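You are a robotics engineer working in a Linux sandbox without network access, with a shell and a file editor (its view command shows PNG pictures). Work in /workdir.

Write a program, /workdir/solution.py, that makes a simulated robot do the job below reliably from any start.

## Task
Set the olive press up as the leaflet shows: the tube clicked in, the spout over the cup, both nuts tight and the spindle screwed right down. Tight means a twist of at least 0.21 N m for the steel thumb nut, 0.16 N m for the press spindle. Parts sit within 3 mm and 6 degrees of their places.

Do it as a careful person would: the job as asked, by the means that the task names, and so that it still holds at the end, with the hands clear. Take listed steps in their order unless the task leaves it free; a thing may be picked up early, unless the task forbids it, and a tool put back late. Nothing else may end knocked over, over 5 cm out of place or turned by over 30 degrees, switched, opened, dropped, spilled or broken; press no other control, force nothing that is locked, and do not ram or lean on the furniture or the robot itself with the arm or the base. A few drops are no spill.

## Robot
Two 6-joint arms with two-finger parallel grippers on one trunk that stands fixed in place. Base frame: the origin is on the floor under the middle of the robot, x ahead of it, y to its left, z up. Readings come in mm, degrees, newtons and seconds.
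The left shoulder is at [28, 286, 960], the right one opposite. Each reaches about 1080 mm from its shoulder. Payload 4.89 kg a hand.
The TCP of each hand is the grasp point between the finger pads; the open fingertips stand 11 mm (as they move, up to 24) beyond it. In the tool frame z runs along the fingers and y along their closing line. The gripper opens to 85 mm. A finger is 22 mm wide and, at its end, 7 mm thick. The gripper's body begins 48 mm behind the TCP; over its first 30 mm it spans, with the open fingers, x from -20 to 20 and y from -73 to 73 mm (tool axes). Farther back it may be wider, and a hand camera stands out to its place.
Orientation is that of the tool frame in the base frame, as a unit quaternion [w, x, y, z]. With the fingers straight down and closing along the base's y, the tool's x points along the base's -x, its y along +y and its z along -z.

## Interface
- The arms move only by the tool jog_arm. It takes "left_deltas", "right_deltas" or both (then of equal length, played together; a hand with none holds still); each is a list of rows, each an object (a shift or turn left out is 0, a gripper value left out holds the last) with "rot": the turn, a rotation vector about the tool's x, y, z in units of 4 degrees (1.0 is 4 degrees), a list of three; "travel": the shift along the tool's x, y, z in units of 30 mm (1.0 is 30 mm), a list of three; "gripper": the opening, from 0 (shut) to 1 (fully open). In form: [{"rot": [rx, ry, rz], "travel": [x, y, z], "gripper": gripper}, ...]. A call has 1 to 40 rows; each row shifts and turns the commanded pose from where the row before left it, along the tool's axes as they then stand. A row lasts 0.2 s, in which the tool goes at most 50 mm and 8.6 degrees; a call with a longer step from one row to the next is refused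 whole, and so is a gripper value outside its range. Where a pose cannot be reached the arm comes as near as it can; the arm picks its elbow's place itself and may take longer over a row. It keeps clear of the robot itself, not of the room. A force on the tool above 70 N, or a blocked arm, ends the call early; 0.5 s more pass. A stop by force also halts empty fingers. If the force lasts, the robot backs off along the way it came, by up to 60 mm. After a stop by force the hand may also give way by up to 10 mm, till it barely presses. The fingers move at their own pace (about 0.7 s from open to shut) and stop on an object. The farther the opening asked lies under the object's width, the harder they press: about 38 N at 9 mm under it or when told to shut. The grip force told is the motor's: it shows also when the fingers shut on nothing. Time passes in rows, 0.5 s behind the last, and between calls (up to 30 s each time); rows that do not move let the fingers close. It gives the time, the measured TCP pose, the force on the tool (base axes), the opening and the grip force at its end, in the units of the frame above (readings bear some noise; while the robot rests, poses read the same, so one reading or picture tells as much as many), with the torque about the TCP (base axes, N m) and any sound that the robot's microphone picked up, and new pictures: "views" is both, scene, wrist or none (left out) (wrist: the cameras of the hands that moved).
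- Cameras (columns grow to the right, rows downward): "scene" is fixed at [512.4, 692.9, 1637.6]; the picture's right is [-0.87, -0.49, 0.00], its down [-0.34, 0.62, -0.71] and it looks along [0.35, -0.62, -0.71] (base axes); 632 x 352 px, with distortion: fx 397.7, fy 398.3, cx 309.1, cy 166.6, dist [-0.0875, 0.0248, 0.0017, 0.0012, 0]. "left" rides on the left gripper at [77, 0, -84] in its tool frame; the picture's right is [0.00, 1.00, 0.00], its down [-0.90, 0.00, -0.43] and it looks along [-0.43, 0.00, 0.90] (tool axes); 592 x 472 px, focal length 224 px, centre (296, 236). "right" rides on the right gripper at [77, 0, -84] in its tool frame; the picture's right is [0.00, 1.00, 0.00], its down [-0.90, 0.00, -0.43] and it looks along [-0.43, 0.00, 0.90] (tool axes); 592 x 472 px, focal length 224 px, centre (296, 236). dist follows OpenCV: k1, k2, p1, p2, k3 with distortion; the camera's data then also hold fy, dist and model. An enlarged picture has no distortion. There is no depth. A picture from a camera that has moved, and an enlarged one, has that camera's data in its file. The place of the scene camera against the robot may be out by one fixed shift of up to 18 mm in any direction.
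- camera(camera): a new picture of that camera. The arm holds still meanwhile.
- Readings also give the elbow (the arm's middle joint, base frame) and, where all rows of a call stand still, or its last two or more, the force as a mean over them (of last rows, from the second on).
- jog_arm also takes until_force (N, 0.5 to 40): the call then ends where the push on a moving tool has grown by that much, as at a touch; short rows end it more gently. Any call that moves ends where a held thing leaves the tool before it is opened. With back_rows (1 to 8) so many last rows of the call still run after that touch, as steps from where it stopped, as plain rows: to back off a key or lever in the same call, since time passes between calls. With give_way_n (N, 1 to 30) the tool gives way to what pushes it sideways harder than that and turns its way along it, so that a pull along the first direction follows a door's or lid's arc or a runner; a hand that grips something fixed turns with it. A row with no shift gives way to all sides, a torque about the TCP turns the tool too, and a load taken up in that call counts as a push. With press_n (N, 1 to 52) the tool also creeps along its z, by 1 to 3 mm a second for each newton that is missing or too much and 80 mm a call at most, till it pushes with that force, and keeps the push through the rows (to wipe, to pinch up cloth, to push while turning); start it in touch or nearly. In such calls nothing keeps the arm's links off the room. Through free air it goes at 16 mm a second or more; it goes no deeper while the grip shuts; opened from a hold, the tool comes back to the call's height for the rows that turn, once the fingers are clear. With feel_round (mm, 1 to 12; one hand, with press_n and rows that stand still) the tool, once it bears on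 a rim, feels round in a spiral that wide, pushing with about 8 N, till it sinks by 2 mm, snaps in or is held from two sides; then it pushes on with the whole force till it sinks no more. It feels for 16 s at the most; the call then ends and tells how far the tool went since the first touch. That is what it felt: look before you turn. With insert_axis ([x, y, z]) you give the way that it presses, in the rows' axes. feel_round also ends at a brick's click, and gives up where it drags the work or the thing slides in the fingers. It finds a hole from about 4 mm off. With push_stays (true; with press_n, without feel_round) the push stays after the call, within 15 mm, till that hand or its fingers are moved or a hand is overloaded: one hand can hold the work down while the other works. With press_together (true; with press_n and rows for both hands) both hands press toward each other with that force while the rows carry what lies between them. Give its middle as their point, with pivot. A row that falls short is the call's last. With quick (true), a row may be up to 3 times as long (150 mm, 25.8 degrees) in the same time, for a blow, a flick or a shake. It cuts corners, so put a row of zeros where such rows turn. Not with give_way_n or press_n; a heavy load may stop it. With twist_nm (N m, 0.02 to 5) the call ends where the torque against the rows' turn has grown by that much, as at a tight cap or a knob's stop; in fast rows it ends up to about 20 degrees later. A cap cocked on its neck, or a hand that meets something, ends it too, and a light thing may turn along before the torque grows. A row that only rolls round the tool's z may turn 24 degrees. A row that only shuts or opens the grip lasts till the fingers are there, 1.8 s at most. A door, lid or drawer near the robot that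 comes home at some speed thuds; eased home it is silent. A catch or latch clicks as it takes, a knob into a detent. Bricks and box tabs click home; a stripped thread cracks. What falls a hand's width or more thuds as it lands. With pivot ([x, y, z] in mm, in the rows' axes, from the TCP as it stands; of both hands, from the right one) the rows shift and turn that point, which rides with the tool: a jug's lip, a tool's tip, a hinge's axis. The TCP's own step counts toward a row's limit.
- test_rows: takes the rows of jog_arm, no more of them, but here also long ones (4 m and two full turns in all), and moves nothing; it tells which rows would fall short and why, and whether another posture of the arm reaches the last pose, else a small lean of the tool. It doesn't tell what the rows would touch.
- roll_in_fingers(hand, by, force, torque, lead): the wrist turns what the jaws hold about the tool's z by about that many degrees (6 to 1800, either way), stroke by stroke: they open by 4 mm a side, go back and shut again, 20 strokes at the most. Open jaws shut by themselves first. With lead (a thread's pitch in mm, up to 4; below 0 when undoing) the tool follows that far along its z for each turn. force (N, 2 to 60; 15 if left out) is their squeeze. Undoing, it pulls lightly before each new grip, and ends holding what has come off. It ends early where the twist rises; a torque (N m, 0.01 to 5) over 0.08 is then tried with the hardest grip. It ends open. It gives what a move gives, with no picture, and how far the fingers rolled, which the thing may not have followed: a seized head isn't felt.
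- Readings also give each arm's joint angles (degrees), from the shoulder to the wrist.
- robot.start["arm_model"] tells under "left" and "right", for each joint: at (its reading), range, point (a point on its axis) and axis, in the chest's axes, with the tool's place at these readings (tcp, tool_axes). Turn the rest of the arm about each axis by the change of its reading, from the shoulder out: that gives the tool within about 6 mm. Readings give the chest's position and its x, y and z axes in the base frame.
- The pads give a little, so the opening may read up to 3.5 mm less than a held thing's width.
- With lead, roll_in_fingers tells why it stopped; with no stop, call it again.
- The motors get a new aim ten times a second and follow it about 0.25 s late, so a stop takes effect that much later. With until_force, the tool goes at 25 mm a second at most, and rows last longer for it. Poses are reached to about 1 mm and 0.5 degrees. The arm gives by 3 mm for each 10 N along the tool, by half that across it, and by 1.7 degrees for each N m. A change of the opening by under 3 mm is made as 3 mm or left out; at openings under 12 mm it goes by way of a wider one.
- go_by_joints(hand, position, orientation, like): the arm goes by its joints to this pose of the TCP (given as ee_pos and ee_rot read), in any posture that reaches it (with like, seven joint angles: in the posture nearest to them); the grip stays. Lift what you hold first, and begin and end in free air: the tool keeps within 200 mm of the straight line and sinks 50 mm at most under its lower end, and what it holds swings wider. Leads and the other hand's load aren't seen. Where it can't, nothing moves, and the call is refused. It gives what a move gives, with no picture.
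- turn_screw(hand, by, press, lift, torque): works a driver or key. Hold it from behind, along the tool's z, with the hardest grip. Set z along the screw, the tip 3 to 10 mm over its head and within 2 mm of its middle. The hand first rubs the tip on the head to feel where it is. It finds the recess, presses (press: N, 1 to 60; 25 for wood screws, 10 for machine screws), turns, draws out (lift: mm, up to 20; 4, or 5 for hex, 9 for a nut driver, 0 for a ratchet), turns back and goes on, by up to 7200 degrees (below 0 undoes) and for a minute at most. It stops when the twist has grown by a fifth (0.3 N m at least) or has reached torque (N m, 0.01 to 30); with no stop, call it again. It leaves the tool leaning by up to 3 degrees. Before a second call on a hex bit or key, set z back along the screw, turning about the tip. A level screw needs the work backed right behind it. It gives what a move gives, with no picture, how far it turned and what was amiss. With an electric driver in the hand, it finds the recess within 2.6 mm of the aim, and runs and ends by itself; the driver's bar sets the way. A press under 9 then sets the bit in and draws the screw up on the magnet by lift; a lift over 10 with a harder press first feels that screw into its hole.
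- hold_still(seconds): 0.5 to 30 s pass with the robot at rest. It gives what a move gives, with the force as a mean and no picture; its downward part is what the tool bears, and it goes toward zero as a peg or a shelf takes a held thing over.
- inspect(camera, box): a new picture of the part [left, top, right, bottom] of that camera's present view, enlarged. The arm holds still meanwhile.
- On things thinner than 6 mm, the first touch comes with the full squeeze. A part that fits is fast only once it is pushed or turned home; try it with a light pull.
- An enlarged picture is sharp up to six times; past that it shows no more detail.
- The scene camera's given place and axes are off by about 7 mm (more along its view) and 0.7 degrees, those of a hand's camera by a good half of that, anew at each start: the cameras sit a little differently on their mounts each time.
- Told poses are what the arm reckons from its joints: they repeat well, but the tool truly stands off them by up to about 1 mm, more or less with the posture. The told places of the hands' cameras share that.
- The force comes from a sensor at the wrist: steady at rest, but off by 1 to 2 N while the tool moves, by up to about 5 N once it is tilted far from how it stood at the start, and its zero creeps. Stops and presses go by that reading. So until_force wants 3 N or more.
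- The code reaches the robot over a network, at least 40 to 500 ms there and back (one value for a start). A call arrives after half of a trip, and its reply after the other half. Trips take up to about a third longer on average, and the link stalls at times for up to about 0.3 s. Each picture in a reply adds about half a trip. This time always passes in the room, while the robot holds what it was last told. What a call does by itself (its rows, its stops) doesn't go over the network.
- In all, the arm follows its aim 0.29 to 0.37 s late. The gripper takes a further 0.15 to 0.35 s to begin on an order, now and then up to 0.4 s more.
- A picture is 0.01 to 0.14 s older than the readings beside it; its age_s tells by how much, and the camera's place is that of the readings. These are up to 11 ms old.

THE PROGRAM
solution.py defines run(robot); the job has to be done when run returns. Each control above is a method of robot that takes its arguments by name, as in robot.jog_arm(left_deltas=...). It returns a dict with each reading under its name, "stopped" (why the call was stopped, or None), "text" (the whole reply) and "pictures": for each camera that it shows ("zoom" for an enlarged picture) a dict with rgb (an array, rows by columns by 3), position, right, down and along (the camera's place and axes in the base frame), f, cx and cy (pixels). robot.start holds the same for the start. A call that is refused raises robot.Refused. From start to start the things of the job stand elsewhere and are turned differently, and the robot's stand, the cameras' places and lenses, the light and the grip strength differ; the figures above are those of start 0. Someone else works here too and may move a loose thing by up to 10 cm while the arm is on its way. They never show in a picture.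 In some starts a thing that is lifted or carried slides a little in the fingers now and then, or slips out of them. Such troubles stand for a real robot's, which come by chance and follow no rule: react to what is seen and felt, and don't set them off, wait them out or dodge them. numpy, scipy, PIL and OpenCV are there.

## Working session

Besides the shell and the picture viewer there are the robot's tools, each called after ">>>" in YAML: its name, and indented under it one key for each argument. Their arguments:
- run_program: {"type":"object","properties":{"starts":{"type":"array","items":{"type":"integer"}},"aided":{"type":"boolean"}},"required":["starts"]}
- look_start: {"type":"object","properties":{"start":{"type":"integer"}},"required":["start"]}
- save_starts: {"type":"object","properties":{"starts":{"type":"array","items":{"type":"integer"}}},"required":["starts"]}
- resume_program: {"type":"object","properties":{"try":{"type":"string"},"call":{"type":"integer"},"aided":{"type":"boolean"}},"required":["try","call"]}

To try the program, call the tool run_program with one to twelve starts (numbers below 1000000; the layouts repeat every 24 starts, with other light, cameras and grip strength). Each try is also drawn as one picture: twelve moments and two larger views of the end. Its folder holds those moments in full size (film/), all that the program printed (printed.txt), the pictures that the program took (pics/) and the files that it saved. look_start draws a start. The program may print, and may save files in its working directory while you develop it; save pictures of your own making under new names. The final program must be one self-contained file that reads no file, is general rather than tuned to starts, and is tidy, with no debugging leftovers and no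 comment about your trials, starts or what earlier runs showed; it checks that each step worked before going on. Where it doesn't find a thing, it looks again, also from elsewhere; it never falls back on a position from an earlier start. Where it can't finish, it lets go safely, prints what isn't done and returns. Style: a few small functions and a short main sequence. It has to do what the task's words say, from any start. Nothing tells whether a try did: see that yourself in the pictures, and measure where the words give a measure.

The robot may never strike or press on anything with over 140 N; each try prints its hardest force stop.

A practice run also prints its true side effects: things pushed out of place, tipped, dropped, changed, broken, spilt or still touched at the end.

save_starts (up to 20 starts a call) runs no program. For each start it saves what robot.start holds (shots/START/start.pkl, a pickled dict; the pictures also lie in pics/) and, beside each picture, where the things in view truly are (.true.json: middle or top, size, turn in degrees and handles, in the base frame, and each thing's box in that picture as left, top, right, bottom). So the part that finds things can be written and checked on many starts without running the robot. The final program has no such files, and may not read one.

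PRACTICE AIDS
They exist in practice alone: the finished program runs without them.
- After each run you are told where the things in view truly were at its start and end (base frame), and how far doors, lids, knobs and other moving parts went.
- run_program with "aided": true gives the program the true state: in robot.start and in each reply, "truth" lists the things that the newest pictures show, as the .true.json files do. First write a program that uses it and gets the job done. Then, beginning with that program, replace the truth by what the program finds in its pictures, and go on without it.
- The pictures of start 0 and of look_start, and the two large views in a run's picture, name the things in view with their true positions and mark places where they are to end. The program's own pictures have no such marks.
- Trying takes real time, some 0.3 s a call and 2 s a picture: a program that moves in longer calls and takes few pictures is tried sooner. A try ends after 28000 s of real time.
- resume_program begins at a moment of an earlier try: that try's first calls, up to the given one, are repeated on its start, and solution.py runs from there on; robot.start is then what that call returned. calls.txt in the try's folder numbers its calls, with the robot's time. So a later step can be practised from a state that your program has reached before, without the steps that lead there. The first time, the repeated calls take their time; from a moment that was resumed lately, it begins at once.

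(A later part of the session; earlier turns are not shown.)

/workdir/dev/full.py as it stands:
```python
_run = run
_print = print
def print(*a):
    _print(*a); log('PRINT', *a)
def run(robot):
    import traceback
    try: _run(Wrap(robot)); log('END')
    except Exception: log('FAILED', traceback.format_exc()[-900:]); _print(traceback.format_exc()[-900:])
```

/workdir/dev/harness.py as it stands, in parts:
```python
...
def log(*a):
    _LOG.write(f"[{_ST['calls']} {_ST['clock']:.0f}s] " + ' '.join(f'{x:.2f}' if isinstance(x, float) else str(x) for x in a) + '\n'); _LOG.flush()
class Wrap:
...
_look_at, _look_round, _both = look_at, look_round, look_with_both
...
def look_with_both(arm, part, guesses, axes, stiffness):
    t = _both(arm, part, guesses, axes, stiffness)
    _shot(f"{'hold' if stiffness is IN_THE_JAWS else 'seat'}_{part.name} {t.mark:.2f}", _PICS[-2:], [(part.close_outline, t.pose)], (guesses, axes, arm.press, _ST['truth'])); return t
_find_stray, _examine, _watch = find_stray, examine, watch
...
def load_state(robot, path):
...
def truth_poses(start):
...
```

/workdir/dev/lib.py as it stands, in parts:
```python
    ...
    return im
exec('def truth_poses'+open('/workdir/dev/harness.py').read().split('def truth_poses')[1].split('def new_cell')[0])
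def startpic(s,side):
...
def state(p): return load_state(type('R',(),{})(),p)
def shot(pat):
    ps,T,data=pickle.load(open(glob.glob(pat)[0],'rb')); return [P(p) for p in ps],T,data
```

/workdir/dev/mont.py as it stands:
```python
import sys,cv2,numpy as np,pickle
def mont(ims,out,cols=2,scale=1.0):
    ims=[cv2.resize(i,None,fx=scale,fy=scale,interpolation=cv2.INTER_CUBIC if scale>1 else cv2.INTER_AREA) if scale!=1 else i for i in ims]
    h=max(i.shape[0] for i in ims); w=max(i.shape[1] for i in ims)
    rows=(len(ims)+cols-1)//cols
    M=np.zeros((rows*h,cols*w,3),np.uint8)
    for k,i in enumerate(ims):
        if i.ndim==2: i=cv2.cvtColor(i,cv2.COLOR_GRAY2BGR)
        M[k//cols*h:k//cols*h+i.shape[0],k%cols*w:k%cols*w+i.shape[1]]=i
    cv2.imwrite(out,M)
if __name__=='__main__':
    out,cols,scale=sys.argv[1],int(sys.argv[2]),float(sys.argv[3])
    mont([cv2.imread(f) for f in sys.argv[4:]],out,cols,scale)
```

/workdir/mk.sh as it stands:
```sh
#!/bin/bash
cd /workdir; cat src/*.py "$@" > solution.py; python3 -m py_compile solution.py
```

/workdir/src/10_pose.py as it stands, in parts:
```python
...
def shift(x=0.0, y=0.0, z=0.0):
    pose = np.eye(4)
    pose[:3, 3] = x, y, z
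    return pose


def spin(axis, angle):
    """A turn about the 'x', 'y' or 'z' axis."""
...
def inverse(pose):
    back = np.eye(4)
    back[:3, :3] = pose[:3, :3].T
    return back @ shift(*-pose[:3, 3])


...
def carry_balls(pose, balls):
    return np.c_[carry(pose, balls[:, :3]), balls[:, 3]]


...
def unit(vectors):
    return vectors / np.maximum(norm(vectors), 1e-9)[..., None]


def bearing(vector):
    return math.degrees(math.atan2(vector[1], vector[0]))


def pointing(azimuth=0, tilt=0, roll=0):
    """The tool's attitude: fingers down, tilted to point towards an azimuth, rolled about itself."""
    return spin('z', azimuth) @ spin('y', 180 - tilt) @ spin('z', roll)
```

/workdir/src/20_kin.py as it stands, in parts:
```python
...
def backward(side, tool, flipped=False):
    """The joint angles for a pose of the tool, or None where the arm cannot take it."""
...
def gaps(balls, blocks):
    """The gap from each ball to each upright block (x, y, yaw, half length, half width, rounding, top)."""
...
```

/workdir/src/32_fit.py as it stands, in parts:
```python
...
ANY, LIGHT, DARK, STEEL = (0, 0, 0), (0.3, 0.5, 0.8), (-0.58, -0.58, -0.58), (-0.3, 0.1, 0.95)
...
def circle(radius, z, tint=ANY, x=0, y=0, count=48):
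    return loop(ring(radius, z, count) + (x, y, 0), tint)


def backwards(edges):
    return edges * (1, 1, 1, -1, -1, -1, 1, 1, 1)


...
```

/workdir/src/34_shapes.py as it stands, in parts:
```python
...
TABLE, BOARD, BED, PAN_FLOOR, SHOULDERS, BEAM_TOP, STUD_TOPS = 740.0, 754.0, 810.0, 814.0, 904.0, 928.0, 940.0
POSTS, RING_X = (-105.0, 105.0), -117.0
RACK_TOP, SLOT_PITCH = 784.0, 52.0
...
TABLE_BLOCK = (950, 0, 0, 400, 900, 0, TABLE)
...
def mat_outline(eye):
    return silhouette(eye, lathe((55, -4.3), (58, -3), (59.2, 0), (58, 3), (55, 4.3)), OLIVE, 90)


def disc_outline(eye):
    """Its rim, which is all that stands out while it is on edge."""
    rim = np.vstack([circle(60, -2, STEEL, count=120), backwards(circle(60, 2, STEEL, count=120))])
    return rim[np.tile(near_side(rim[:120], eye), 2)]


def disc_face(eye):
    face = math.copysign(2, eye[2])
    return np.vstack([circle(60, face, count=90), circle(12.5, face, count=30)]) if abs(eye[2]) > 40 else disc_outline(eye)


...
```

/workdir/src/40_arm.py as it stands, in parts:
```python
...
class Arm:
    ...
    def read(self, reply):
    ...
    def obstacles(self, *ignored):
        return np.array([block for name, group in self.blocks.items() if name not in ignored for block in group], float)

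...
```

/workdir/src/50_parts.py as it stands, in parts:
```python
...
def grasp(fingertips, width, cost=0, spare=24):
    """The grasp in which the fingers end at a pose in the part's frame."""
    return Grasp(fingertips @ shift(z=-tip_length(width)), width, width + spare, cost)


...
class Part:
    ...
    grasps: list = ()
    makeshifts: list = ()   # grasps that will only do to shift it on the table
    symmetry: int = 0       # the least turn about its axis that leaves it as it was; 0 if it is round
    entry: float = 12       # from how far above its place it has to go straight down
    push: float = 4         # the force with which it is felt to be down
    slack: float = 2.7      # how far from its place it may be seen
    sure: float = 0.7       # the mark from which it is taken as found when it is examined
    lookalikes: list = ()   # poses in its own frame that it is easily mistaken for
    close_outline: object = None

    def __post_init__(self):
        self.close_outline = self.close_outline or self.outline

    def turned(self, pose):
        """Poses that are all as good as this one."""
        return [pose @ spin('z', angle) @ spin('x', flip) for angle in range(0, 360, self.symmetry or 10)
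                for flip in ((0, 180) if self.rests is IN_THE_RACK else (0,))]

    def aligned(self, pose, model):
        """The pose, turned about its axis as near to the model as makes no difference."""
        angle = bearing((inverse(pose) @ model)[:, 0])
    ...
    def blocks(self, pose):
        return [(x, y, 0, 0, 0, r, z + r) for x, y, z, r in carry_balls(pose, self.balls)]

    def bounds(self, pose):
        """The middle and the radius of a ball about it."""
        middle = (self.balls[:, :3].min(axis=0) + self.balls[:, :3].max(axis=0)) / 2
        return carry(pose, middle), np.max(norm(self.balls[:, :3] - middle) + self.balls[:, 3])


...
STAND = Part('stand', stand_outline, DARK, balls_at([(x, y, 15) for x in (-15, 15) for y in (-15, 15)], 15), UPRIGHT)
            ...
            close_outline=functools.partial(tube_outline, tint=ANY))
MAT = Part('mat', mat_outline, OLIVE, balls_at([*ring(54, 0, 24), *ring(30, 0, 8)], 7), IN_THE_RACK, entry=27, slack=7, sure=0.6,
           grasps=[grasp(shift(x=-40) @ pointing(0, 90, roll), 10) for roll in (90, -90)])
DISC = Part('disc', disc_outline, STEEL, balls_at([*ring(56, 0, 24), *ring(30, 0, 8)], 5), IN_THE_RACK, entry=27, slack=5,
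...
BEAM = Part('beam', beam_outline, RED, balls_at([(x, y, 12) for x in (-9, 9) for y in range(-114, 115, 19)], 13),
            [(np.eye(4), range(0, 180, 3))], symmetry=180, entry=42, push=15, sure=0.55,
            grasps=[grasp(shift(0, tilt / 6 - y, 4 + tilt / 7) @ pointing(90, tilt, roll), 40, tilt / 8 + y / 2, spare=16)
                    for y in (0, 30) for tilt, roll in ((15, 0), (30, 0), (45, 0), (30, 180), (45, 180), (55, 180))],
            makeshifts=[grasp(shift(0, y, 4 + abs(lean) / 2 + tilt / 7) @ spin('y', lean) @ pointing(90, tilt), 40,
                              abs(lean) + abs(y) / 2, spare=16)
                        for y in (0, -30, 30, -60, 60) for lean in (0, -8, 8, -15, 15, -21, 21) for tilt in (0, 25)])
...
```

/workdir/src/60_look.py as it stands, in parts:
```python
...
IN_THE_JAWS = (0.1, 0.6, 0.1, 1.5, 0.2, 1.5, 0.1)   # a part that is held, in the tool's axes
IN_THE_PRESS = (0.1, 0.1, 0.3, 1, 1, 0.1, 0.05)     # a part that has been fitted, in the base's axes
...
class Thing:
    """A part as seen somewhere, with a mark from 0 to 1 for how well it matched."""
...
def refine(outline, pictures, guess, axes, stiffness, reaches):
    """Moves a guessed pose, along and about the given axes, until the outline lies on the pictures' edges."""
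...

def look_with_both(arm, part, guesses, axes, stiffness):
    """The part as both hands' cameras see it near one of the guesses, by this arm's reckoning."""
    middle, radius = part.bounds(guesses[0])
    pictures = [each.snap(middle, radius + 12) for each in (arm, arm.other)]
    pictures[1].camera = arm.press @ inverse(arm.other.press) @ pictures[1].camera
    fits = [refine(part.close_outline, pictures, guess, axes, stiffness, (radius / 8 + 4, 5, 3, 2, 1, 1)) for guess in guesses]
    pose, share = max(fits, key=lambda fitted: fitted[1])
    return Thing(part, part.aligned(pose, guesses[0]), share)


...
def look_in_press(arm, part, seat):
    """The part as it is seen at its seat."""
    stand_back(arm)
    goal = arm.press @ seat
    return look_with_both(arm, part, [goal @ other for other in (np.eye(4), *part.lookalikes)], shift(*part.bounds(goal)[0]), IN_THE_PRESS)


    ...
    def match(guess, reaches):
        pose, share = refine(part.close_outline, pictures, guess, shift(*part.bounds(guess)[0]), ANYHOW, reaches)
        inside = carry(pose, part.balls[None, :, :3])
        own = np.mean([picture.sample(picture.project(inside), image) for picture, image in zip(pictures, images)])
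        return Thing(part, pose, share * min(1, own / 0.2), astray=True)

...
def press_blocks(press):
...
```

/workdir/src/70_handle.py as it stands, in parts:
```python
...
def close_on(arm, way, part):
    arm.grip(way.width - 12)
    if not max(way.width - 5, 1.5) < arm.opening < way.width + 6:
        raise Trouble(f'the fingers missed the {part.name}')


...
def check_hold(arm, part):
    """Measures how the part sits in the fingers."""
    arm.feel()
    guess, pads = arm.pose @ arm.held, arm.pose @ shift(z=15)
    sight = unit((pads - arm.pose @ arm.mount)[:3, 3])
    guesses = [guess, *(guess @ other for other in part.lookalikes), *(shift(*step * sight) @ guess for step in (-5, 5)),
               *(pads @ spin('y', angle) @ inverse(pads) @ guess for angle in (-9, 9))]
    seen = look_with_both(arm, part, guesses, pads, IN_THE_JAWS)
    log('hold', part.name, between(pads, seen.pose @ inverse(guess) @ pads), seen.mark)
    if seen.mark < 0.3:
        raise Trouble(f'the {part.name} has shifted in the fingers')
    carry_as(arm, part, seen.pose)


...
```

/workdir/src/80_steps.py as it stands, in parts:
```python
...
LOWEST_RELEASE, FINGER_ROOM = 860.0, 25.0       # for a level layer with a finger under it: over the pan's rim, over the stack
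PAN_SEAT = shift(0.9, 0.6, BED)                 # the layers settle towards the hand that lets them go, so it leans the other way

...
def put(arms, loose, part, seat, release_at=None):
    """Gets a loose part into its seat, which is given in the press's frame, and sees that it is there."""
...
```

```bash
cd /workdir && cat > dev/m2.py <<'EOF'
exec(open('/workdir/dev/lib.py').read())
def anyface(eye):
    e=disc_face(eye).copy(); e[:,6:]=0; return e
for f in sorted(glob.glob('runs/02[89]*/f*hold_disc.pkl')+glob.glob('runs/03*/f*hold_disc.pkl')):
    ps,T,(guesses,axes,press,tr)=shot(f)
    ms=[t for t in tr or [] if t['name'].endswith('disc')]
    top=np.array(ms[0]['centre']) if ms else np.zeros(3)
    out=[]
    g0=guesses[0].copy(); y=(inverse(axes)@g0)[1,3]
    gs=[axes@shift(y=-y)@inverse(axes)@g for g in guesses if abs((inverse(axes)@g)[1,3]-y)<1]
    for outline,st in ((disc_face,0.6),(disc_face,4),(anyface,0.6),(anyface,4)):
        S=list(IN_THE_JAWS); S[1]=st
        pose,share=max((refine(outline,ps,g,axes,S,(11.5,5,3,2,1,1)) for g in gs),key=lambda e:e[1])
        out.append(f'{(pose[:3,3]-top).round(1)} y{(inverse(axes)@pose)[1,3]:.1f} {share:.2f}')
    print(f[5:22],f'{y:.1f}',' | '.join(out))
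EOF
python3 dev/m2.py; grep -h "^\[.*\] hold " runs/028*/log.txt runs/032*/log.txt | awk '{print $4}' | sort | uniq -c
```

```text
028_start0/f0309_ -0.1 [-0.5 -2.2 -0.2] y0.1 0.93 | [-0.4 -2.4 -0.3] y-0.1 0.93 | [-0.7 -2.  -0.1] y0.1 0.95 | [-0.5 -2.2 -0.2] y-0.0 0.97
028_start1/f0265_ 0.2 [ 0.4 -0.7  0.6] y0.0 0.96 | [ 0.5 -0.9  0.5] y-0.1 0.96 | [ 0.4 -0.8  0.5] y-0.0 0.97 | [ 0.5 -0.9  0.4] y-0.1 0.96
028_start10/f0295 -0.8 [ 0.7 -0.9 -0.4] y-0.5 0.84 | [ 0.5 -0.6 -0.2] y-0.3 0.83 | [ 0.7 -0.8 -0.4] y-0.5 0.97 | [ 0.6 -0.7 -0.3] y-0.4 0.96
028_start13/f0274 0.6 [0.8 0.6 0.7] y-0.5 0.93 | [ 1.5 -0.4  0.1] y0.2 0.88 | [0.8 0.5 0.7] y-0.5 0.97 | [ 1.3 -0.1  0.3] y-0.0 0.93
028_start8/f0277_ -0.5 [0.1 0.3 0.6] y0.3 0.90 | [ 0.9 -0.6  0. ] y-0.3 0.85 | [0.2 0.2 0.6] y0.3 0.97 | [ 0.6 -0.3  0.2] y-0.1 0.94
032_start49/f0303 -0.2 [-0.9  1.1  0.3] y0.4 0.83 | [-0.2  0.1 -0.3] y-0.2 0.73 | [-1.1  1.3  0.4] y0.5 0.97 | [-0.4  0.4 -0.2] y-0.1 0.93
032_start50/f0289 -0.0 [-1.1 -0.4 -0.2] y0.3 0.78 | [-0.3 -1.4 -0.9] y-0.4 0.77 | [-1.1 -0.4 -0.2] y0.3 0.95 | [-0.5 -1.2 -0.8] y-0.3 0.96
032_start50/f0304 4.3 [-1.3 -0.3  0. ] y0.2 0.81 | [-1.2 -0.5 -0.1] y0.0 0.79 | [-1.4 -0.3  0.1] y0.2 0.97 | [-1.3 -0.4  0. ] y0.1 0.97
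032_start50/f0315 5.9 [-1.9 -0.7 -0.2] y0.2 0.77 | [-1.8 -0.8 -0.3] y0.1 0.77 | [-2.  -0.5 -0.1] y0.3 0.99 | [-2.  -0.6 -0.2] y0.2 0.99
032_start50/f0326 5.0 [-1.7 -0.1  0.4] y0.1 0.79 | [-1.7 -0.2  0.4] y0.1 0.80 | [-1.7 -0.1  0.4] y0.1 0.97 | [-1.7 -0.1  0.4] y0.1 0.97
032_start50/f0339 4.1 [-1.5 -0.2 -0.3] y0.2 0.81 | [-1.4 -0.3 -0.4] y0.1 0.81 | [-1.6 -0.1 -0.2] y0.3 0.96 | [-1.5 -0.2 -0.3] y0.2 0.97
032_start50/f0351 4.1 [-1.5 -1.  -0.3] y0.3 0.81 | [-1.4 -1.1 -0.3] y0.2 0.81 | [-1.6 -0.9 -0.2] y0.3 0.97 | [-1.5 -1.  -0.2] y0.3 0.97
032_start51/f0297 -0.7 [ 1.   0.3 -0. ] y0.2 0.87 | [ 1.1  0.1 -0.1] y0.1 0.88 | [1.  0.3 0. ] y0.2 0.97 | [ 1.1  0.2 -0.1] y0.2 0.97
032_start52/f0286 0.3 [-0.5  1.2  1.2] y0.1 0.91 | [-0.   0.4  0.7] y-0.4 0.92 | [-0.5  1.1  1.2] y0.1 0.97 | [-0.2  0.7  0.9] y-0.2 0.96
032_start56/f0380 0.2 [0.7 0.3 0.1] y-0.1 0.91 | [0.8 0.2 0.1] y-0.2 0.91 | [0.8 0.2 0.1] y-0.2 0.98 | [0.8 0.2 0. ] y-0.2 0.98
      7 beam
      8 block
     12 cup
     15 disc
     48 mat
     22 nut
     13 pan
      7 spindle
     11 tube
```

```bash
cd /workdir && grep -h "^\[.*\] hold " runs/028*/log.txt runs/032*/log.txt | python3 -c "
import sys,re,numpy as np,collections
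np.set_printoptions(suppress=True,precision=2,linewidth=200)
d=collections.defaultdict(list)
for l in sys.stdin:
    m=re.match(r'\[.*?\] hold (\w+) \[(.*)\] ([\d.]+)',l); d[m[1]].append([*map(float,m[2].split()),float(m[3])])
for k,v in d.items():
    v=np.array(v); print(k,len(v),'mean',v.mean(0),'sd',v.std(0),'\n   min',v.min(0),'max',v.max(0))
"; grep -h "^\[.*\] sits " runs/032*/log.txt | python3 -c "
import sys,re,numpy as np,collections
np.set_printoptions(suppress=True,precision=2,linewidth=200)
d=collections.defaultdict(list)
for l in sys.stdin:
    m=re.match(r'\[.*?\] sits (\w+) \[(.*?)\] ([\d.]+)',l); d[m[1]].append([*map(float,m[2].split()),float(m[3])])
for k,v in d.items():
    v=np.array(v); print(k,len(v),'mean',v.mean(0),'sd',v.std(0),'\n   min',v.min(0),'max',v.max(0))
"
```

```text
cup 12 mean [ 0.29  0.09 -0.21  0.02 -0.37  0.01  0.82] sd [0.79 0.63 0.47 0.1  0.77 0.01 0.03] 
   min [-1.34 -0.76 -1.12 -0.15 -1.05 -0.    0.75] max [1.39 1.38 0.57 0.19 1.83 0.03 0.85]
pan 13 mean [ 0.66  0.24  0.56 -0.18 -0.29  1.47  0.81] sd [3.47 1.13 0.73 0.8  0.64 2.77 0.16] 
   min [-3.18 -1.95 -0.16 -1.01 -2.05 -6.74  0.29] max [12.21  1.83  2.46  1.56  0.55  4.82  0.92]
tube 11 mean [-0.46 -0.04 -0.01  0.    1.53 -0.02  0.79] sd [0.59 0.52 0.75 0.09 0.83 0.1  0.13] 
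   min [-1.56 -0.84 -1.15 -0.14  0.18 -0.18  0.59] max [0.66 0.79 1.24 0.14 2.93 0.12 0.95]
mat 48 mean [-1.12  0.    0.46 -0.06  0.   -0.04  0.82] sd [2.27 0.58 1.27 0.18 0.   0.15 0.06] 
   min [-11.16  -1.62  -2.56  -0.5    0.    -0.33   0.69] max [2.75 1.1  5.14 0.27 0.   0.27 0.94]
disc 15 mean [0.19 0.61 1.05 0.21 0.   0.01 0.88] sd [2.76 1.42 1.01 0.27 0.   0.16 0.04] 
   min [-4.93 -1.43 -0.3  -0.39  0.   -0.42  0.82] max [7.06 4.82 2.91 0.64 0.   0.25 0.96]
block 8 mean [-0.04 -0.06  0.08  0.12 -0.22 -0.04  0.82] sd [0.6  1.04 0.4  0.18 0.23 0.05 0.07] 
   min [-0.73 -2.1  -0.52 -0.09 -0.61 -0.13  0.66] max [1.01 1.12 0.61 0.48 0.08 0.02 0.89]
beam 7 mean [ 0.53  0.17 -0.67 -0.25  0.17 -0.09  0.77] sd [0.87 0.51 1.03 0.25 0.16 0.1  0.06] 
   min [-1.27 -0.41 -2.65 -0.7  -0.08 -0.23  0.71] max [1.77 0.93 1.14 0.15 0.47 0.09 0.9 ]
nut 22 mean [-0.29 -0.13  0.33 -0.01  0.18  0.01  0.82] sd [1.3  0.59 1.5  0.04 1.85 0.03 0.09] 
   min [-3.74 -1.81 -1.92 -0.09 -4.95 -0.03  0.68] max [1.82 0.8  4.43 0.05 2.74 0.08 0.99]
spindle 7 mean [-0.37  0.21  0.17 -1.55  0.36 -1.13  0.76] sd [1.05 0.86 1.41 3.51 0.61 2.19 0.06] 
   min [-1.92 -1.68 -2.63 -9.62 -0.43 -6.05  0.67] max [1.21 1.01 1.96 0.96 1.41 0.55 0.85]
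cup 6 mean [ 0.19  0.09  0.09  0.04 -0.16  0.    0.91] sd [0.67 0.56 0.17 0.05 0.07 0.   0.01] 
   min [-1.1  -0.82 -0.17 -0.02 -0.25 -0.    0.89] max [ 0.77  0.86  0.38  0.1  -0.08 -0.    0.92]
pan 6 mean [ 0.37 -0.13  0.06  0.02 -0.04 -0.19  0.89] sd [0.47 0.55 0.23 0.04 0.02 0.23 0.02] 
   min [-0.24 -0.68 -0.33 -0.05 -0.08 -0.45  0.87] max [ 1.31  0.66  0.38  0.05 -0.01  0.19  0.92]
tube 12 mean [ 0.27 -0.07  0.28  0.03  0.19  0.    0.86] sd [0.36 0.66 0.25 0.22 0.23 0.   0.04] 
   min [-0.3  -0.78 -0.37 -0.36 -0.05 -0.    0.8 ] max [ 0.78  1.24  0.55  0.29  0.65 -0.    0.94]
mat 21 mean [-1.85 -0.98  0.23  0.14 -0.07 -0.    0.4 ] sd [1.54 0.84 2.52 0.35 0.32 0.   0.15] 
   min [-4.51 -3.13 -4.27 -0.43 -0.89 -0.01  0.19] max [ 1.5   0.18  6.81  1.17  0.35 -0.    0.65]
disc 10 mean [-3.25 -2.28  6.96 -0.01 -0.11  0.48  0.93] sd [0.97 0.74 4.53 0.04 0.03 0.46 0.01] 
   min [-4.08 -2.96 -0.19 -0.06 -0.17  0.    0.91] max [-1.67 -0.62 10.21  0.08 -0.06  1.03  0.96]
block 3 mean [ 0.57 -0.26 -0.46 -0.3  -0.48  0.    0.85] sd [0.22 0.34 0.12 0.01 0.13 0.   0.  ] 
   min [ 0.37 -0.73 -0.58 -0.31 -0.62  0.    0.84] max [ 0.87  0.07 -0.29 -0.29 -0.31  0.    0.85]
beam 2 mean [-1.15 -0.37  0.33  0.01  0.52 -0.2   0.76] sd [0.09 0.07 0.11 0.1  0.11 0.18 0.04] 
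   min [-1.24 -0.44  0.22 -0.09  0.4  -0.38  0.72] max [-1.05 -0.3   0.44  0.1   0.63 -0.01  0.8 ]
nut 8 mean [-0.15 -0.08  0.23 -0.02  0.01  0.    0.93] sd [0.16 0.24 0.12 0.05 0.05 0.   0.01] 
   min [-0.37 -0.55 -0.   -0.1  -0.05 -0.    0.92] max [ 0.1   0.28  0.41  0.06  0.11 -0.    0.94]
spindle 4 mean [-0.74 -0.41  0.07  0.01  0.    0.34  0.75] sd [0.1  0.43 0.18 0.19 0.03 1.06 0.04] 
   min [-0.91 -0.88 -0.15 -0.23 -0.04 -0.83  0.7 ] max [-0.68  0.05  0.35  0.22  0.04  1.53  0.79]
```

```bash
cd /workdir && grep -h "TROUBLE" runs/*/log.txt | sed 's/.*TROUBLE //; s/\[.*//' | sort | uniq -c | sort -rn | head -30; grep -l "plan beam .* plan_shift" runs/*/log.txt; grep -H "hold pan" runs/028*/log.txt runs/032*/log.txt | cut -c1-150; cat dev/g6.py; ls shots | sort -n | tr '\n' ' '
```

```text
     47 dropped on purpose 
     39 the block was not found 
     18 there is no way to take the tube 
     14 there is no way to take the nut 
     13 the tube was not found 
     13 the disc was not found 
      9 the pan was not found 
      9 the fingers met something at the pan 
      8 there is no way to take the beam 
      7 the fingers missed the tube 
      6 there is no way to take the disc 
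      5 the spindle was not found 
      5 the fingers missed the nut 
      5 the beam was not found 
      4 the spindle does not sit right 
      4 the fingers met something at the tube 
      4 the disc was not found
      4 the block does not sit right 
      4 no way to take the mat
      4 no way to take the beam 
      4 no way to take the beam
      4 no free way for the left arm 
      3 the mat does not sit right 
      2 there is no way to take the pan 
      2 the tube is no longer where it was
      2 the right arm did not get through (stopped in row 4 (right hand): the held thing left the tool; the commanded pose is now the measured one) 
      2 the fingers missed the beam 
      2 out of reach of the left arm 
      1 the right arm did not get through (stopped in row 3 (right hand): the force on the tool passed its limit at 74 N (the readings are from after the stop); the commanded pose is now the measured one) 
      1 the right arm did not get through (stopped in row 21 (right hand): the force on the tool passed its limit at 75 N (the readings are from after the stop); the commanded pose is now the measured one) 
runs/031_start0/log.txt
runs/031_start2/log.txt
runs/032_start52/log.txt
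runs/028_start0/log.txt:[90 235s] hold pan [12.21  0.57  0.37  0.06 -0.98 -6.74] 0.29
runs/028_start0/log.txt:[126 311s] hold pan [-3.18  0.5   2.46 -0.69 -2.05  4.82] 0.90
runs/028_start1/log.txt:[86 235s] hold pan [-0.31  0.7   0.36 -0.56 -0.4   1.86] 0.86
runs/028_start10/log.txt:[112 276s] hold pan [ 0.42  1.83 -0.08 -0.84 -0.33  1.37] 0.92
runs/028_start13/log.txt:[88 229s] hold pan [-0.05 -0.47  1.32 -0.75 -0.27  0.28] 0.91
runs/028_start2/log.txt:[90 237s] hold pan [-0.43  1.23  0.21 -0.57 -0.22  0.85] 0.90
runs/028_start8/log.txt:[90 234s] hold pan [ 0.63 -1.95  0.91  0.77  0.49  4.53] 0.78
runs/032_start49/log.txt:[109 252s] hold pan [-0.26  1.12  0.86 -0.76 -0.41  1.29] 0.74
runs/032_start50/log.txt:[96 231s] hold pan [ 0.06  1.43 -0.16 -1.01 -0.23  2.64] 0.89
runs/032_start51/log.txt:[99 196s] hold pan [ 0.22  0.96  0.02 -0.63 -0.2  -0.27] 0.88
runs/032_start52/log.txt:[89 208s] hold pan [-0.48 -0.52 -0.03  1.15  0.29  2.93] 0.87
runs/032_start53/log.txt:[93 196s] hold pan [-1.14 -1.05 -0.12  1.56  0.55  2.53] 0.82
runs/032_start56/log.txt:[94 234s] hold pan [ 0.95 -1.29  1.16 -0.06  0.02  3.01] 0.75
exec(open('/workdir/dev/lib.py').read())
import time
L,R,_=state('runs/030_start3/state_stray160.pkl')
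seat=L.press@shift(z=815)
rng=np.random.default_rng(0)
for (x,y,yaw) in [(991,92,-20),(991,92,70),(1000,250,0),(1030,250,90),(960,-50+110,0),(740,60,0),(780,-50+95,90),(700,0,90),(600,200,40),(1050,400,45)]:
    t0=time.time()
    th=Thing(TUBE,shift(x,y,751)@spin('z',yaw)@spin('y',90)@shift(z=-31),1)
    r=None
    for arm,pl in itertools.product((L,R),(plan_move,plan_shift)):
        p=pl(arm,th,seat,arm.obstacles('table',*[t for t in L.things if t.part is TUBE]))
        if p: r=(arm.side,pl.__name__,round(p.ease),p.grasp.cost); break
    print(x,y,yaw,r,f'{time.time()-t0:.1f}')
0 1 2 3 4 5 6 7 8 9 10 11 12 13 14 15 16 17 18 19 20 21 22 23 
```

```bash
cd /workdir && head -c 1500 dev/g4.py; echo ------; head -c 1500 dev/g5.py; echo -----; cat dev/mock.py | head -40; grep -H "no longer where" runs/*/log.txt | grep TROUBLE | cut -c1-170
```

```text
exec(open('/workdir/dev/lib.py').read())
L,R,_=state('runs/024_start1/state_beam.pkl')
for px,py in ((870,-100),(870,-50),(870,50),(920,-50),(920,50)):
    press=shift(px,py)
    B=np.array(press_blocks(press)+BEAM.blocks(press@shift(z=904))+BLOCK.blocks(press@shift(z=858)))
    for name,part,pose,w in (('nutR',NUT,shift(0,-105,928),42),('nutL',NUT,shift(0,105,928),42),('spin',SPINDLE,shift(z=890),68)):
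        o=[]
        for A in (R,L):
            for tilt in (0,10,20,30,40,50):
                hold=grasp(shift(tilt/15,0,3+tilt/7)@pointing(0,tilt),30).hold if part is NUT else grasp(shift(z=65)@pointing(0,tilt)@shift(z=14),48).hold
                ok=[a for a in range(-180,181,5) for j in [backward(A.side,shift(z=30)@press@pose@spin('z',a)@hold)] if j is not None and j[2]>20 and A.ease([press@pose@spin('z',a)@hold],False,w,B)>-1e9]
                o.append(f"{min(ok)}..{max(ok)}{'' if len(ok)==(max(ok)-min(ok))//5+1 else '*'}" if ok else '-')
            o.append('|')
        print(px,py,name,*o)
------
exec(open('/workdir/dev/lib.py').read())
L,R,_=state('runs/024_start1/state_beam.pkl')
print([j["range"] for j in pickle.load(open("shots/0/start.pkl","rb"))["arm_model"]["left"].values() if isinstance(j,dict) and "range" in j] or str(pickle.load(open("shots/0/start.pkl","rb"))["arm_model"]["left"])[:900])
for px,py in ((870,-100),(920,-50),(920,-100)):
    press=shift(px,py)
    B=np.array(press_blocks(press)+BLOCK.blocks(press@shift(z=858)))
    for A in (L,R):
        o=[]
        for y in (0,30,60):
            for tilt in (15,30,45,55,65,75):
                for roll in (0,180):
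                    for fl in (False,True):
                        h=grasp(shift(0,tilt/6-y,4+tilt/7)@pointing(90,tilt,roll),40).hold
                        for S in BEAM.turned(press@shift(z=904)):
                            e=A.ease([S@h,shift(z=45)@S@h],fl,48,B)
                            if e>-1e9: o.append(f"y{y}t{tilt}r{roll//180}{'F'*fl}:{backward(A.side,shift(z=45)@S@h,fl)[2]:.0f}")
        print(px,py,A.side,*o[:26])
-----
"""kinematic mock: python3 dev/mock.py START"""
import sys,pickle,runpy,os,numpy as np
from scipy.spatial.transform import Rotation as Rot
S=runpy.run_path('/workdir/solution.py')
class Mock:
    class Refused(Exception): pass
    def __init__(s,n):
        s.start=pickle.load(open(f'/workdir/shots/{n}/start.pkl','rb')); s.T={}; s.q={}; s.g={}; s.t=0; s.calls=0; s.pics=0
        for h in('left','right'):
            s.q[h]=np.delete(s.start[h+'_joint angles'],2); s.T[h]=S['forward'](h,s.q[h])[0]; s.g[h]=85.
    def reply(s):
        r=dict(stopped=None,text='',clock=s.t); s.calls+=1
        for h in s.T:
            r.update({h+'_ee_pos':s.T[h][:3,3],h+'_ee_rot':np.roll(Rot.from_matrix(s.T[h][:3,:3]).as_quat(),1),h+'_joint angles':np.insert(s.q[h],2,0),h+'_force':[0,0,0],h+'_moment':[0,0,0],h+'_opening':s.g[h],h+'_grasp_force':0})
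        return r
    def jog_arm(s,left_deltas=None,right_deltas=None,**k):
        for h,rows in(('left',left_deltas),('right',right_deltas)):
            for r in rows or []:
                t=np.array(r.get('travel',[0,0,0]))*30; w=np.array(r.get('rot',[0,0,0]))*4
                m=3 if k.get('quick') else 1
                assert np.linalg.norm(t)<=50*m and np.linalg.norm(w)<=8.6*m and len(rows)<=40,(t,w)
                s.T[h]=s.T[h]@S['nudge'](np.r_[t,w]); s.t+=.2
                q=S['backward'](h,s.T[h],s.q[h][4]<0)
                if q is None: print('mock: unreachable',h,s.T[h][:3,3].round(),s.q[h].round())
                else: s.q[h]=q
                if 'gripper' in r: s.g[h]=85*r['gripper']
        s.t+=.7
        return s.reply()
    def go_by_joints(s,hand,position,orientation,like):
        s.q[hand]=np.delete(like,2); s.T[hand]=S['forward'](hand,s.q[hand])[0]; return s.reply()
    def hold_still(s,seconds): return s.reply()
    def inspect(s,camera,box):
        assert 0<=box[0]<box[2]<=592 and 0<=box[1]<box[3]<=472,box
        s.pics+=1
        return dict(pictures=dict(zoom=s.start['pictures'][camera]))
if __name__=='__main__':
    os.makedirs('/tmp/mock',exist_ok=True); os.chdir('/tmp/mock')
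    m=Mock(int(sys.argv[1])); S['run'](m); print('mock time',round(m.t),'calls',m.calls,'pics',m.pics)
runs/013_start0/log.txt:[100 251s] TROUBLE the tube is no longer where it was
runs/013_start0/log.txt:[109 275s] TROUBLE the tube is no longer where it was
runs/028_start1/log.txt:[420 876s] TROUBLE the beam is no longer where it was [(923, 444, 752, -154, 0)]
runs/032_start49/log.txt:[47 128s] TROUBLE the cup is no longer where it was [(841, 490, 763, 70, 0)]
```

```bash
cd /workdir && python3 - <<'EOF'
import json,glob
t=json.load(open(glob.glob('shots/4/pics/*scene*.true.json')[0]))
print(t.keys()); print([x['name'] for x in t['things']])
print(t['things'][0])
EOF
grep -l "truth_poses" dev/*.py; head -c 1400 dev/g2.py
```

```text
dict_keys(['time_s', 'things'])
['blue tasting cup', 'spouted oil pan', 'woven press mat', 'woven press mat', 'steel press disc', 'woven press mat', 'woven press mat', 'wooden pressure block', 'red cross beam', 'centre tube', 'steel thumb nut', 'steel thumb nut', 'press spindle', 'spindle block']
{'name': 'blue tasting cup', 'centre': [805.0, 431.0, 763.0], 'size': [54.0, 54.0, 46.0], 'yaw': -49.0, 'tilt': 0, 'foot_top_z': [740.0, 786.0], 'box': [262, 79, 276, 95]}
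dev/f1.py
dev/f2.py
dev/f3.py
dev/f4.py
dev/g2.py
dev/g3.py
dev/harness.py
dev/lib.py
dev/s1.py
dev/s2.py
dev/s3.py
dev/t3.py
dev/t4.py
exec(open('/workdir/dev/lib.py').read())
import time
Y0={0:-50,1:-50,2:50,3:-50,4:0,5:0,6:0,7:-50,8:-50,9:-50,10:-100,11:0,12:0,13:-50,14:50,15:0,16:0,17:0,18:0,19:-100,20:-50,21:-50,22:-50,23:50}
order=['cup','pan','tube','mat','disc','block','beam','nut','spindle','spindle block']
seat=dict(cup=[shift(RING_X,0,BOARD)],pan=[shift(z=BED)],tube=[shift(z=814)],mat=[shift(z=860),shift(z=873)],disc=[shift(z=860)],block=[shift(z=858)],beam=[shift(z=904)],nut=[shift(0,-105,938),shift(0,105,938)],spindle=[shift(z=925)])
for s in range(24):
    tp=truth_poses(s); press=shift(870,Y0[s]); out=[]
    L,R,_=state('runs/014_start0/state_cal.pkl')
    for name in sys.argv[1:]:
        part=globals()[name.upper()]; A=L if name in('cup','pan','tube','beam') else R
        A.blocks.clear(); A.blocks.update(table=[TABLE_BLOCK],press=press_blocks(press))
        things=[Thing(STAND if n=='spindle block' else globals()[n.upper()],T,1) for n in order[order.index(name):] for T in tp.get(n,[])]
        A.blocks.update({t:t.part.blocks(t.pose) for t in things})
        A.blocks['rack']=[(*T[:2,3],bearing(T[:,2]),26,52,0,RACK_TOP) for T in tp['mat']+tp['disc']]
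        for n in order[:order.index(name)]:
            if n!='nut': A.blocks[n]=globals()[n.upper()].blocks(press@(seat[n][0] if n not in('mat','disc') else shift(z=830)))
        for k,t in enumerate(t for t in things if t.part is part):
     
```

```bash
cd /workdir && cat > dev/g8.py <<'EOF'
"""plans for all layouts: python3 dev/g8.py JITTER part..."""
exec(open('/workdir/dev/lib.py').read())
import time
Y0={0:-50,1:-50,2:50,3:-50,4:0,5:0,6:0,7:-50,8:-50,9:-50,10:-100,11:0,12:0,13:-50,14:50,15:0,16:0,17:0,18:0,19:-100,20:-50,21:-50,22:-50,23:50}
order=['cup','pan','tube','mat','disc','block','beam','nut','spindle','spindle block']
seat=dict(cup=[shift(RING_X,0,BOARD)],pan=[shift(z=BED)],tube=[shift(z=814)],mat=[shift(z=860),shift(z=873)],disc=[shift(z=860)],block=[shift(z=858)],beam=[shift(z=904)],nut=[shift(0,-105,935.5),shift(0,105,935.5)],spindle=[shift(z=907)])
rng=np.random.default_rng(0); J=float(sys.argv[1])
for s in range(24):
    tp=truth_poses(s); press=shift(920 if s==8 else 870,Y0[s]); out=[]
    L,R,_=state('runs/032_start49/state_1cup.pkl'); L.press=R.press=press
    for name in sys.argv[2:]:
        part=globals()[name.upper()]; A=L if name in('cup','pan','tube','beam') else R
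        A.blocks.clear(); A.blocks.update(table=[TABLE_BLOCK],press=press_blocks(press))
        things=[Thing(STAND if n=='spindle block' else globals()[n.upper()],T,1) for n in order[order.index(name):] for T in tp.get(n,[])]
        A.blocks.update({t:t.part.blocks(t.pose) for t in things})
        A.blocks['rack']=[(*T[:2,3],bearing(T[:,2]),26,52,0,RACK_TOP) for T in tp['mat']+tp['disc']]
        for n in order[:order.index(name)]:
            if n!='nut': A.blocks[n]=globals()[n.upper()].blocks(press@(seat[n][0] if n not in('mat','disc') else shift(z=830)))
        for k,t in enumerate(t for t in things if t.part is part):
            if J:
                P0=t.pose
                for _ in range(50):
                    a=rng.uniform(0,2*np.pi); t.pose=shift(J*np.cos(a),J*np.sin(a))@P0
                    b=carry_balls(t.pose,part.balls)
                    if gaps(b,A.obstacles(t,'table')).min()>10 and b[:,0].min()>590: break
            r='NONE'
            for arm,pl in itertools.product((A,A.other),(plan_move,plan_shift)):
                p=pl(arm,t,press@seat[name][k%len(seat[name])],arm.obstacles(t,'table'))
                if p:
                    T=p.here@p.grasp.hold
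                    r=f"{arm.side[0]} {pl.__name__[5:]} e{p.ease:.0f} c{p.grasp.cost:.0f} lean{math.degrees(math.asin(T[2,1])):.0f} el{backward(arm.side,T,p.flipped)[2]:.0f}"; break
            out.append(f'{name} {part.bounds(t.pose)[0][:2].round()} {bearing(t.pose[:,1]):.0f}: {r}')
    print(s,' | '.join(out),flush=True)
EOF
time python3 dev/g8.py 0 beam
```

```text
0 beam [1030.  297.] -114: l shift e84 c15 lean-15 el31
1 beam [977. 360.] 25: l move e90 c4 lean0 el59
2 beam [990. 434.] -90: l shift e93 c8 lean-8 el32
3 beam [977. 328.] 61: l move e85 c4 lean0 el38
4 beam [1051.  363.] 85: l shift e79 c21 lean-21 el27
5 beam [923. 354.] -95: l move e86 c4 lean0 el42
6 beam [987. 388.] -147: l move e92 c4 lean0 el54
7 beam [1020.  251.] 52: l move e56 c19 lean0 el20
8 beam [1021.  125.] 115: l move e66 c21 lean0 el36
9 beam [1018.  303.] -44: l move e87 c4 lean0 el42
10 beam [972. 232.] -81: l move e73 c6 lean0 el37
11 beam [969. 320.] -78: l move e86 c4 lean0 el38
12 beam [947. 262.] 110: l move e89 c4 lean0 el52
13 beam [942. 264.] 124: l move e87 c4 lean0 el61
14 beam [1006.  382.] -150: l move e94 c4 lean0 el49
15 beam [918. 258.] -47: l move e90 c4 lean0 el70
16 beam [1003.  337.] -46: l move e90 c4 lean0 el47
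17 beam [1031.  356.] -95: l shift e84 c15 lean-15 el25
18 beam [946. 282.] -72: l move e89 c4 lean0 el51
19 beam [918. 221.] 86: l move e74 c6 lean0 el42
20 beam [1015.  272.] -87: l shift e85 c8 lean8 el17
21 beam [900. 244.] 96: l move e86 c4 lean0 el57
22 beam [1029.  252.] 177: l move e85 c4 lean0 el43
23 beam [1008.  261.] 81: l shift e69 c21 lean-21 el42
real	0m2.196s
user	0m2.157s
sys	0m0.226s
```

```bash
cd /workdir && python3 - <<'EOF'
p='/workdir/src/34_shapes.py'; s=open(p).read()
s=s.replace('''def disc_outline(eye):
    """Its rim, which is all that stands out while it is on edge."""
    rim = np.vstack([circle(60, -2, STEEL, count=120), backwards(circle(60, 2, STEEL, count=120))])
''','''def mat_far_side(eye):
    """The part of its outline that neither the pan's wall hides nor the mat below blurs."""
    edges = mat_outline(eye)
    return edges[unit(edges[:, :2]) @ unit(eye[:2]) < 0.25]


def disc_outline(eye, tint=STEEL):
    """Its rim, which is all that stands out while it is on edge."""
    rim = np.vstack([circle(60, -2, tint, count=120), backwards(circle(60, 2, tint, count=120))])
''')
s=s.replace("if abs(eye[2]) > 40 else disc_outline(eye)","if abs(eye[2]) > 40 else disc_outline(eye, ANY)")
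open(p,'w').write(s)
p='/workdir/src/50_parts.py'; s=open(p).read()
s=s.replace('''    close_outline: object = None

    def __post_init__(self):
        self.close_outline = self.close_outline or self.outline
''','''    close_outline: object = None    # the outline for close looks, against any background
    seat_outline: object = None     # and for when it is in the press

    def __post_init__(self):
        self.close_outline = self.close_outline or self.outline
        self.seat_outline = self.seat_outline or self.close_outline
''')
s=s.replace('''IN_THE_RACK, entry=27, slack=7, sure=0.6,
''','''IN_THE_RACK, entry=27, slack=5, sure=0.6,
           lookalikes=[shift(z=-10), shift(z=10)], seat_outline=mat_far_side,
''')
s=s.replace('''            makeshifts=[grasp(shift(0, y, 4 + abs(lean) / 2 + tilt / 7) @ spin('y', lean) @ pointing(90, tilt), 40,
                              abs(lean) + abs(y) / 2, spare=16)''','''            makeshifts=[grasp(shift(0, y, 3.5 + 0.36 * abs(lean) + tilt / 7) @ spin('y', lean) @ pointing(90, tilt), 40,
                              lean ** 2 / 12 + abs(y) / 3 + tilt / 8, spare=16)''')
open(p,'w').write(s)
p='/workdir/src/60_look.py'; s=open(p).read()
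s=s.replace("def look_with_both(arm, part, guesses, axes, stiffness):","def look_with_both(arm, part, outline, guesses, axes, stiffness):")
s=s.replace("fits = [refine(part.close_outline, pictures, guess, axes,","fits = [refine(outline, pictures, guess, axes,")
s=s.replace('''    return look_with_both(arm, part, [goal @ other for other in (np.eye(4), *part.lookalikes)], shift(*part.bounds(goal)[0]), IN_THE_PRESS)''','''    guesses = [goal @ other for other in (np.eye(4), *part.lookalikes)]
    return look_with_both(arm, part, part.seat_outline, guesses, shift(*part.bounds(goal)[0]), IN_THE_PRESS)''')
open(p,'w').write(s)
p='/workdir/src/70_handle.py'; s=open(p).read()
s=s.replace('''    guesses = [guess, *(guess @ other for other in part.lookalikes), *(shift(*step * sight) @ guess for step in (-5, 5)),
               *(pads @ spin('y', angle) @ inverse(pads) @ guess for angle in (-9, 9))]
    seen = look_with_both(arm, part, guesses, pads, IN_THE_JAWS)
''','''    lookalikes = [guess @ other for other in part.lookalikes if abs((arm.held @ other - arm.held)[1, 3]) < 2]
    guesses = [guess, *lookalikes, *(shift(*step * sight) @ guess for step in (-5, 5)),
               *(pads @ spin('y', angle) @ inverse(pads) @ guess for angle in (-9, 9))]
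    seen = look_with_both(arm, part, part.close_outline, guesses, pads, IN_THE_JAWS)
''')
open(p,'w').write(s)
p='/workdir/dev/harness.py'; s=open(p).read()
s=s.replace("def look_with_both(arm, part, guesses, axes, stiffness):\n    t = _both(arm, part, guesses, axes, stiffness)","def look_with_both(arm, part, outline, guesses, axes, stiffness):\n    t = _both(arm, part, outline, guesses, axes, stiffness)")
s=s.replace("_PICS[-2:], [(part.close_outline, t.pose)], (guesses, axes","_PICS[-2:], [(outline, t.pose)], (guesses, axes")
open(p,'w').write(s)
EOF
python3 dev/g8.py 0 beam | grep shift
cat > dev/m3.py <<'EOF'
exec(open('/workdir/dev/lib.py').read())
import os
for d in sorted(glob.glob('runs/028_*')+glob.glob('runs/03[2-9]_*')+glob.glob('runs/04*')):
    out=[]
    for f in sorted(glob.glob(d+'/f*seat_*.pkl')):
        n=f.split('_')[-1][:-4]
        if n not in('pan','tube','mat','disc','block'): continue
        _,T,data=pickle.load(open(f,'rb')); press,tr=data[2],data[3]
        p0=np.array([round(press[0,3]/10)*10,round(press[1,3]/50)*50])
        tb=[t for t in tr or [] if t['name'].endswith('pan')]
        if tb: out.append(f"{n[0]}{tb[0]['centre'][0]+14.5-p0[0]:.1f},{tb[0]['centre'][1]-p0[1]:.0f}")
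    if out: print(d[5:],(press[:2,3]-p0),*out)
EOF
python3 dev/m3.py
```

```text
0 beam [1030.  297.] -114: l shift e78 c19 lean-15 el19
2 beam [990. 434.] -90: l shift e96 c5 lean-8 el32
4 beam [1051.  363.] 85: l shift e63 c37 lean-21 el27
17 beam [1031.  356.] -95: l shift e80 c19 lean-15 el25
20 beam [1015.  272.] -87: l shift e85 c8 lean8 el17
23 beam [1008.  261.] 81: l shift e64 c19 lean-15 el32
028_start0 [-0.33 -1.57] p0.5,1 t0.5,0 p1.5,0 m1.5,0 m1.5,0 d0.5,-1 m0.5,-1 m0.5,-1 b0.5,-1
028_start1 [-0.21 -0.51] p0.5,1 t0.5,0 p1.5,0 m1.5,0 m1.5,0 d0.5,-1 m0.5,-1 m0.5,-1 b0.5,-1
028_start10 [0.26 0.06] p-0.5,1 t-0.5,1 p-0.5,1 m-0.5,1 m-0.5,1 d-0.5,1 m-0.5,1 m-0.5,1 b-0.5,1
028_start13 [ 2.06 -1.53] p0.5,1 t0.5,-1 p0.5,-1 m0.5,-1 m0.5,-1 d0.5,-1 m0.5,-1 m0.5,-1 b0.5,-1
028_start2 [-0.36 -0.21] p-0.5,1
028_start8 [0.36 0.36] p1.5,0 t1.5,0 p2.5,0 m1.5,0 m1.5,0 d1.5,0 m1.5,0 m1.5,0 b1.5,0
032_start49 [-0.24  0.58] p2.5,0 t1.5,0 t1.5,0 t2.5,0 m2.5,0 m2.5,0 d1.5,-1 m1.5,-1 m1.5,-1 b1.5,-1
032_start50 [-1.72  0.22] p0.5,1 t0.5,1 t0.5,1 t0.5,1 m0.5,1 m0.5,1
032_start51 [0.98 0.91] p1.5,0 t1.5,1 t1.5,1 t1.5,0 m1.5,0 m1.5,0 d0.5,0 m0.5,0 m0.5,0 b0.5,0
032_start52 [ 0.1  -0.43] p1.5,1 t1.5,1 t1.5,1 t1.5,1 m0.5,1 m0.5,1 d0.5,0 m0.5,0 m0.5,0 b0.5,0
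032_start53 [-1.15  0.53] p1.5,1 t1.5,1 t1.5,1 t1.5,1 m1.5,1 m1.5,1 m1.5,1 m1.5,1
032_start56 [ 1.22 -0.14] p1.5,0 t1.5,0 t1.5,0 t1.5,0 m1.5,0 m1.5,0 m1.5,0 d-0.5,-1
```

```bash
cd /workdir && sed -i 's/^PAN_SEAT = shift(0.9, 0.6, BED)/PAN_SEAT = shift(0.8, 1.2, BED)/' src/80_steps.py && cat > dev/res.py <<'EOF'
def run(robot):
    import traceback
    robot = Wrap(robot)
    L, R, names = load_state(robot, '/workdir/runs/032_start52/state_9block.pkl')
    arms, loose = (R, L), [globals()[n.upper()] for n in names]
    try:
        put(arms, loose, BEAM, shift(z=SHOULDERS))
        log('DONE')
    except Exception: log('FAILED', traceback.format_exc()[-900:])
EOF
./mk.sh dev/harness.py dev/res.py; sed -n '443,447p' runs/032_start52/calls.txt | cut -c1-150
```

```text
443 889.0 s inspect
444 889.2 s inspect
445 890.9 s jog_arm
446 891.1 s inspect
447 891.3 s inspect
```

>>> resume_program:
  try: "032_start52"
  call: 444
  aided: true

```text
start 52: the program ran to its end; ended at 1042 s after 87 calls; force stops 0; side effects: none; picture: runs/033_start52/film.png
truly, at the start (base frame, mm): blue tasting cup middle [805.0, 431.0, 763.0], turned -49.0 degrees; spouted oil pan middle [730.0, 237.0, 752.0], turned 29.0 degrees; woven press mat middle [916.0, -229.0, 806.0], turned -7.0 degrees; woven press mat middle [910.0, -281.0, 806.0], turned -7.0 degrees; steel press disc middle [890.0, -435.0, 806.0], turned -7.0 degrees; woven press mat middle [903.0, -332.0, 806.0], turned -7.0 degrees; woven press mat middle [896.0, -384.0, 806.0], turned -7.0 degrees; wooden pressure block middle [743.0, -237.0, 758.0], turned -89.0 degrees; red cross beam middle [1051.0, 363.0, 752.0], turned -95.0 degrees; centre tube middle [704.0, 456.0, 751.0],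 turned -61.0 degrees; steel thumb nut middle [657.0, -368.0, 748.0], turned 69.0 degrees; steel thumb nut middle [640.0, -287.0, 748.0], turned 94.0 degrees; press spindle middle [789.0, -511.0, 757.0], turned -87.0 degrees
truly, at the end (base frame, mm): blue tasting cup middle [754.0, 0.0, 777.0], turned -59.0 degrees; spouted oil pan middle [856.0, 0.0, 822.0], turned -90.0 degrees; woven press mat middle [868.0, -1.0, 843.0], turned 76.0 degrees; woven press mat middle [868.0, 0.0, 853.0], turned -15.0 degrees; steel press disc middle [869.0, -1.0, 836.0], turned -14.0 degrees; woven press mat middle [869.0, 0.0, 829.0], turned 55.0 degrees; woven press mat middle [869.0, -1.0, 819.0], turned 8.0 degrees; wooden pressure block middle [871.0, 0.0, 876.0], turned -69.0 degrees; red cross beam middle [870.0, 0.0, 916.0], turned -90.0 degrees; centre tube middle [870.0, 0.0, 845.0], turned 173.0 degrees; steel thumb nut middle [657.0, -368.0, 748.0], turned 69.0 degrees; steel thumb nut middle [640.0, -287.0, 748.0], turned 94.0 degrees; press spindle middle [789.0, -511.0, 757.0], turned -87.0 degrees; spindle block middle [750.0, -412.0, 755.0], turned -90.0 degrees
```

```bash
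cd /workdir; cut -c1-200 runs/033_start52/log.txt | grep -v "   down"; python3 - <<'EOF'
import sys,glob,cv2
sys.path.insert(0,'dev')
from mont import mont
fs=sorted(glob.glob('runs/033_start52/film/*'))
print(len(fs),fs[:3])
EOF
```

```text
[450 896s] round left beam [1050.  363.] 0.92; spindle [938. 661.] 0.16;
[451 896s] closer beam [1050.33  362.64  740.  ] 0.93607306
[451 896s] plan beam left plan_shift 63.07 [ -5.  77.  27. 125.  86.  80.] [-10.  44.  98. 162.  86.  80.]
[455 908s] seen beam [ 0.28 -0.11 -0.   -0.    0.    0.04] 0.7303013
[460 918s] grip beam 43.80 [ 1.9 -0.3  2.1]
[483 955s] lower [-1.43  0.32  3.2 ] [ 0.3 -1.2 15.2] [-0.75 -0.22]
[489 966s] round left beam [798. 400.] 0.75;
[490 966s] closer beam [797.83 400.6  740.  ] 0.659271
[490 966s] plan beam left plan_move 88.09 [-19.  50.  78. 117.  62.  69.] [ 11.  59.  39. 104.  61. 103.]
[494 978s] seen beam [ 0.08  0.42 -0.   -0.   -0.    0.05] 0.64130855
[497 984s] grip beam 39.90 [ 0.5  1.  -0.7]
[502 994s] hold beam [-1.5   0.25  1.63  0.31  0.32  0.15] 0.74
[524 1028s] lower [0.18 0.22 0.  ] [-1.7 -1.3 12.8] [ 0.22 -0.6 ]
[531 1041s] sits beam [-0.28 -0.15  0.11  0.05  0.46  0.37] 0.75 [(870, 0, 916, -90, 0)]
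[531 1041s] STATE 10beam
[531 1041s] DONE
12 ['runs/033_start52/film/00_0s.png', 'runs/033_start52/film/01_23s.png', 'runs/033_start52/film/02_63s.png']
```

```bash
cd /workdir && sed -i 's/< arm.opening < way.width + 6:/< arm.opening < way.width + 7:/' src/70_handle.py && ./mk.sh dev/harness.py dev/full.py
```

```text
(no output)
```

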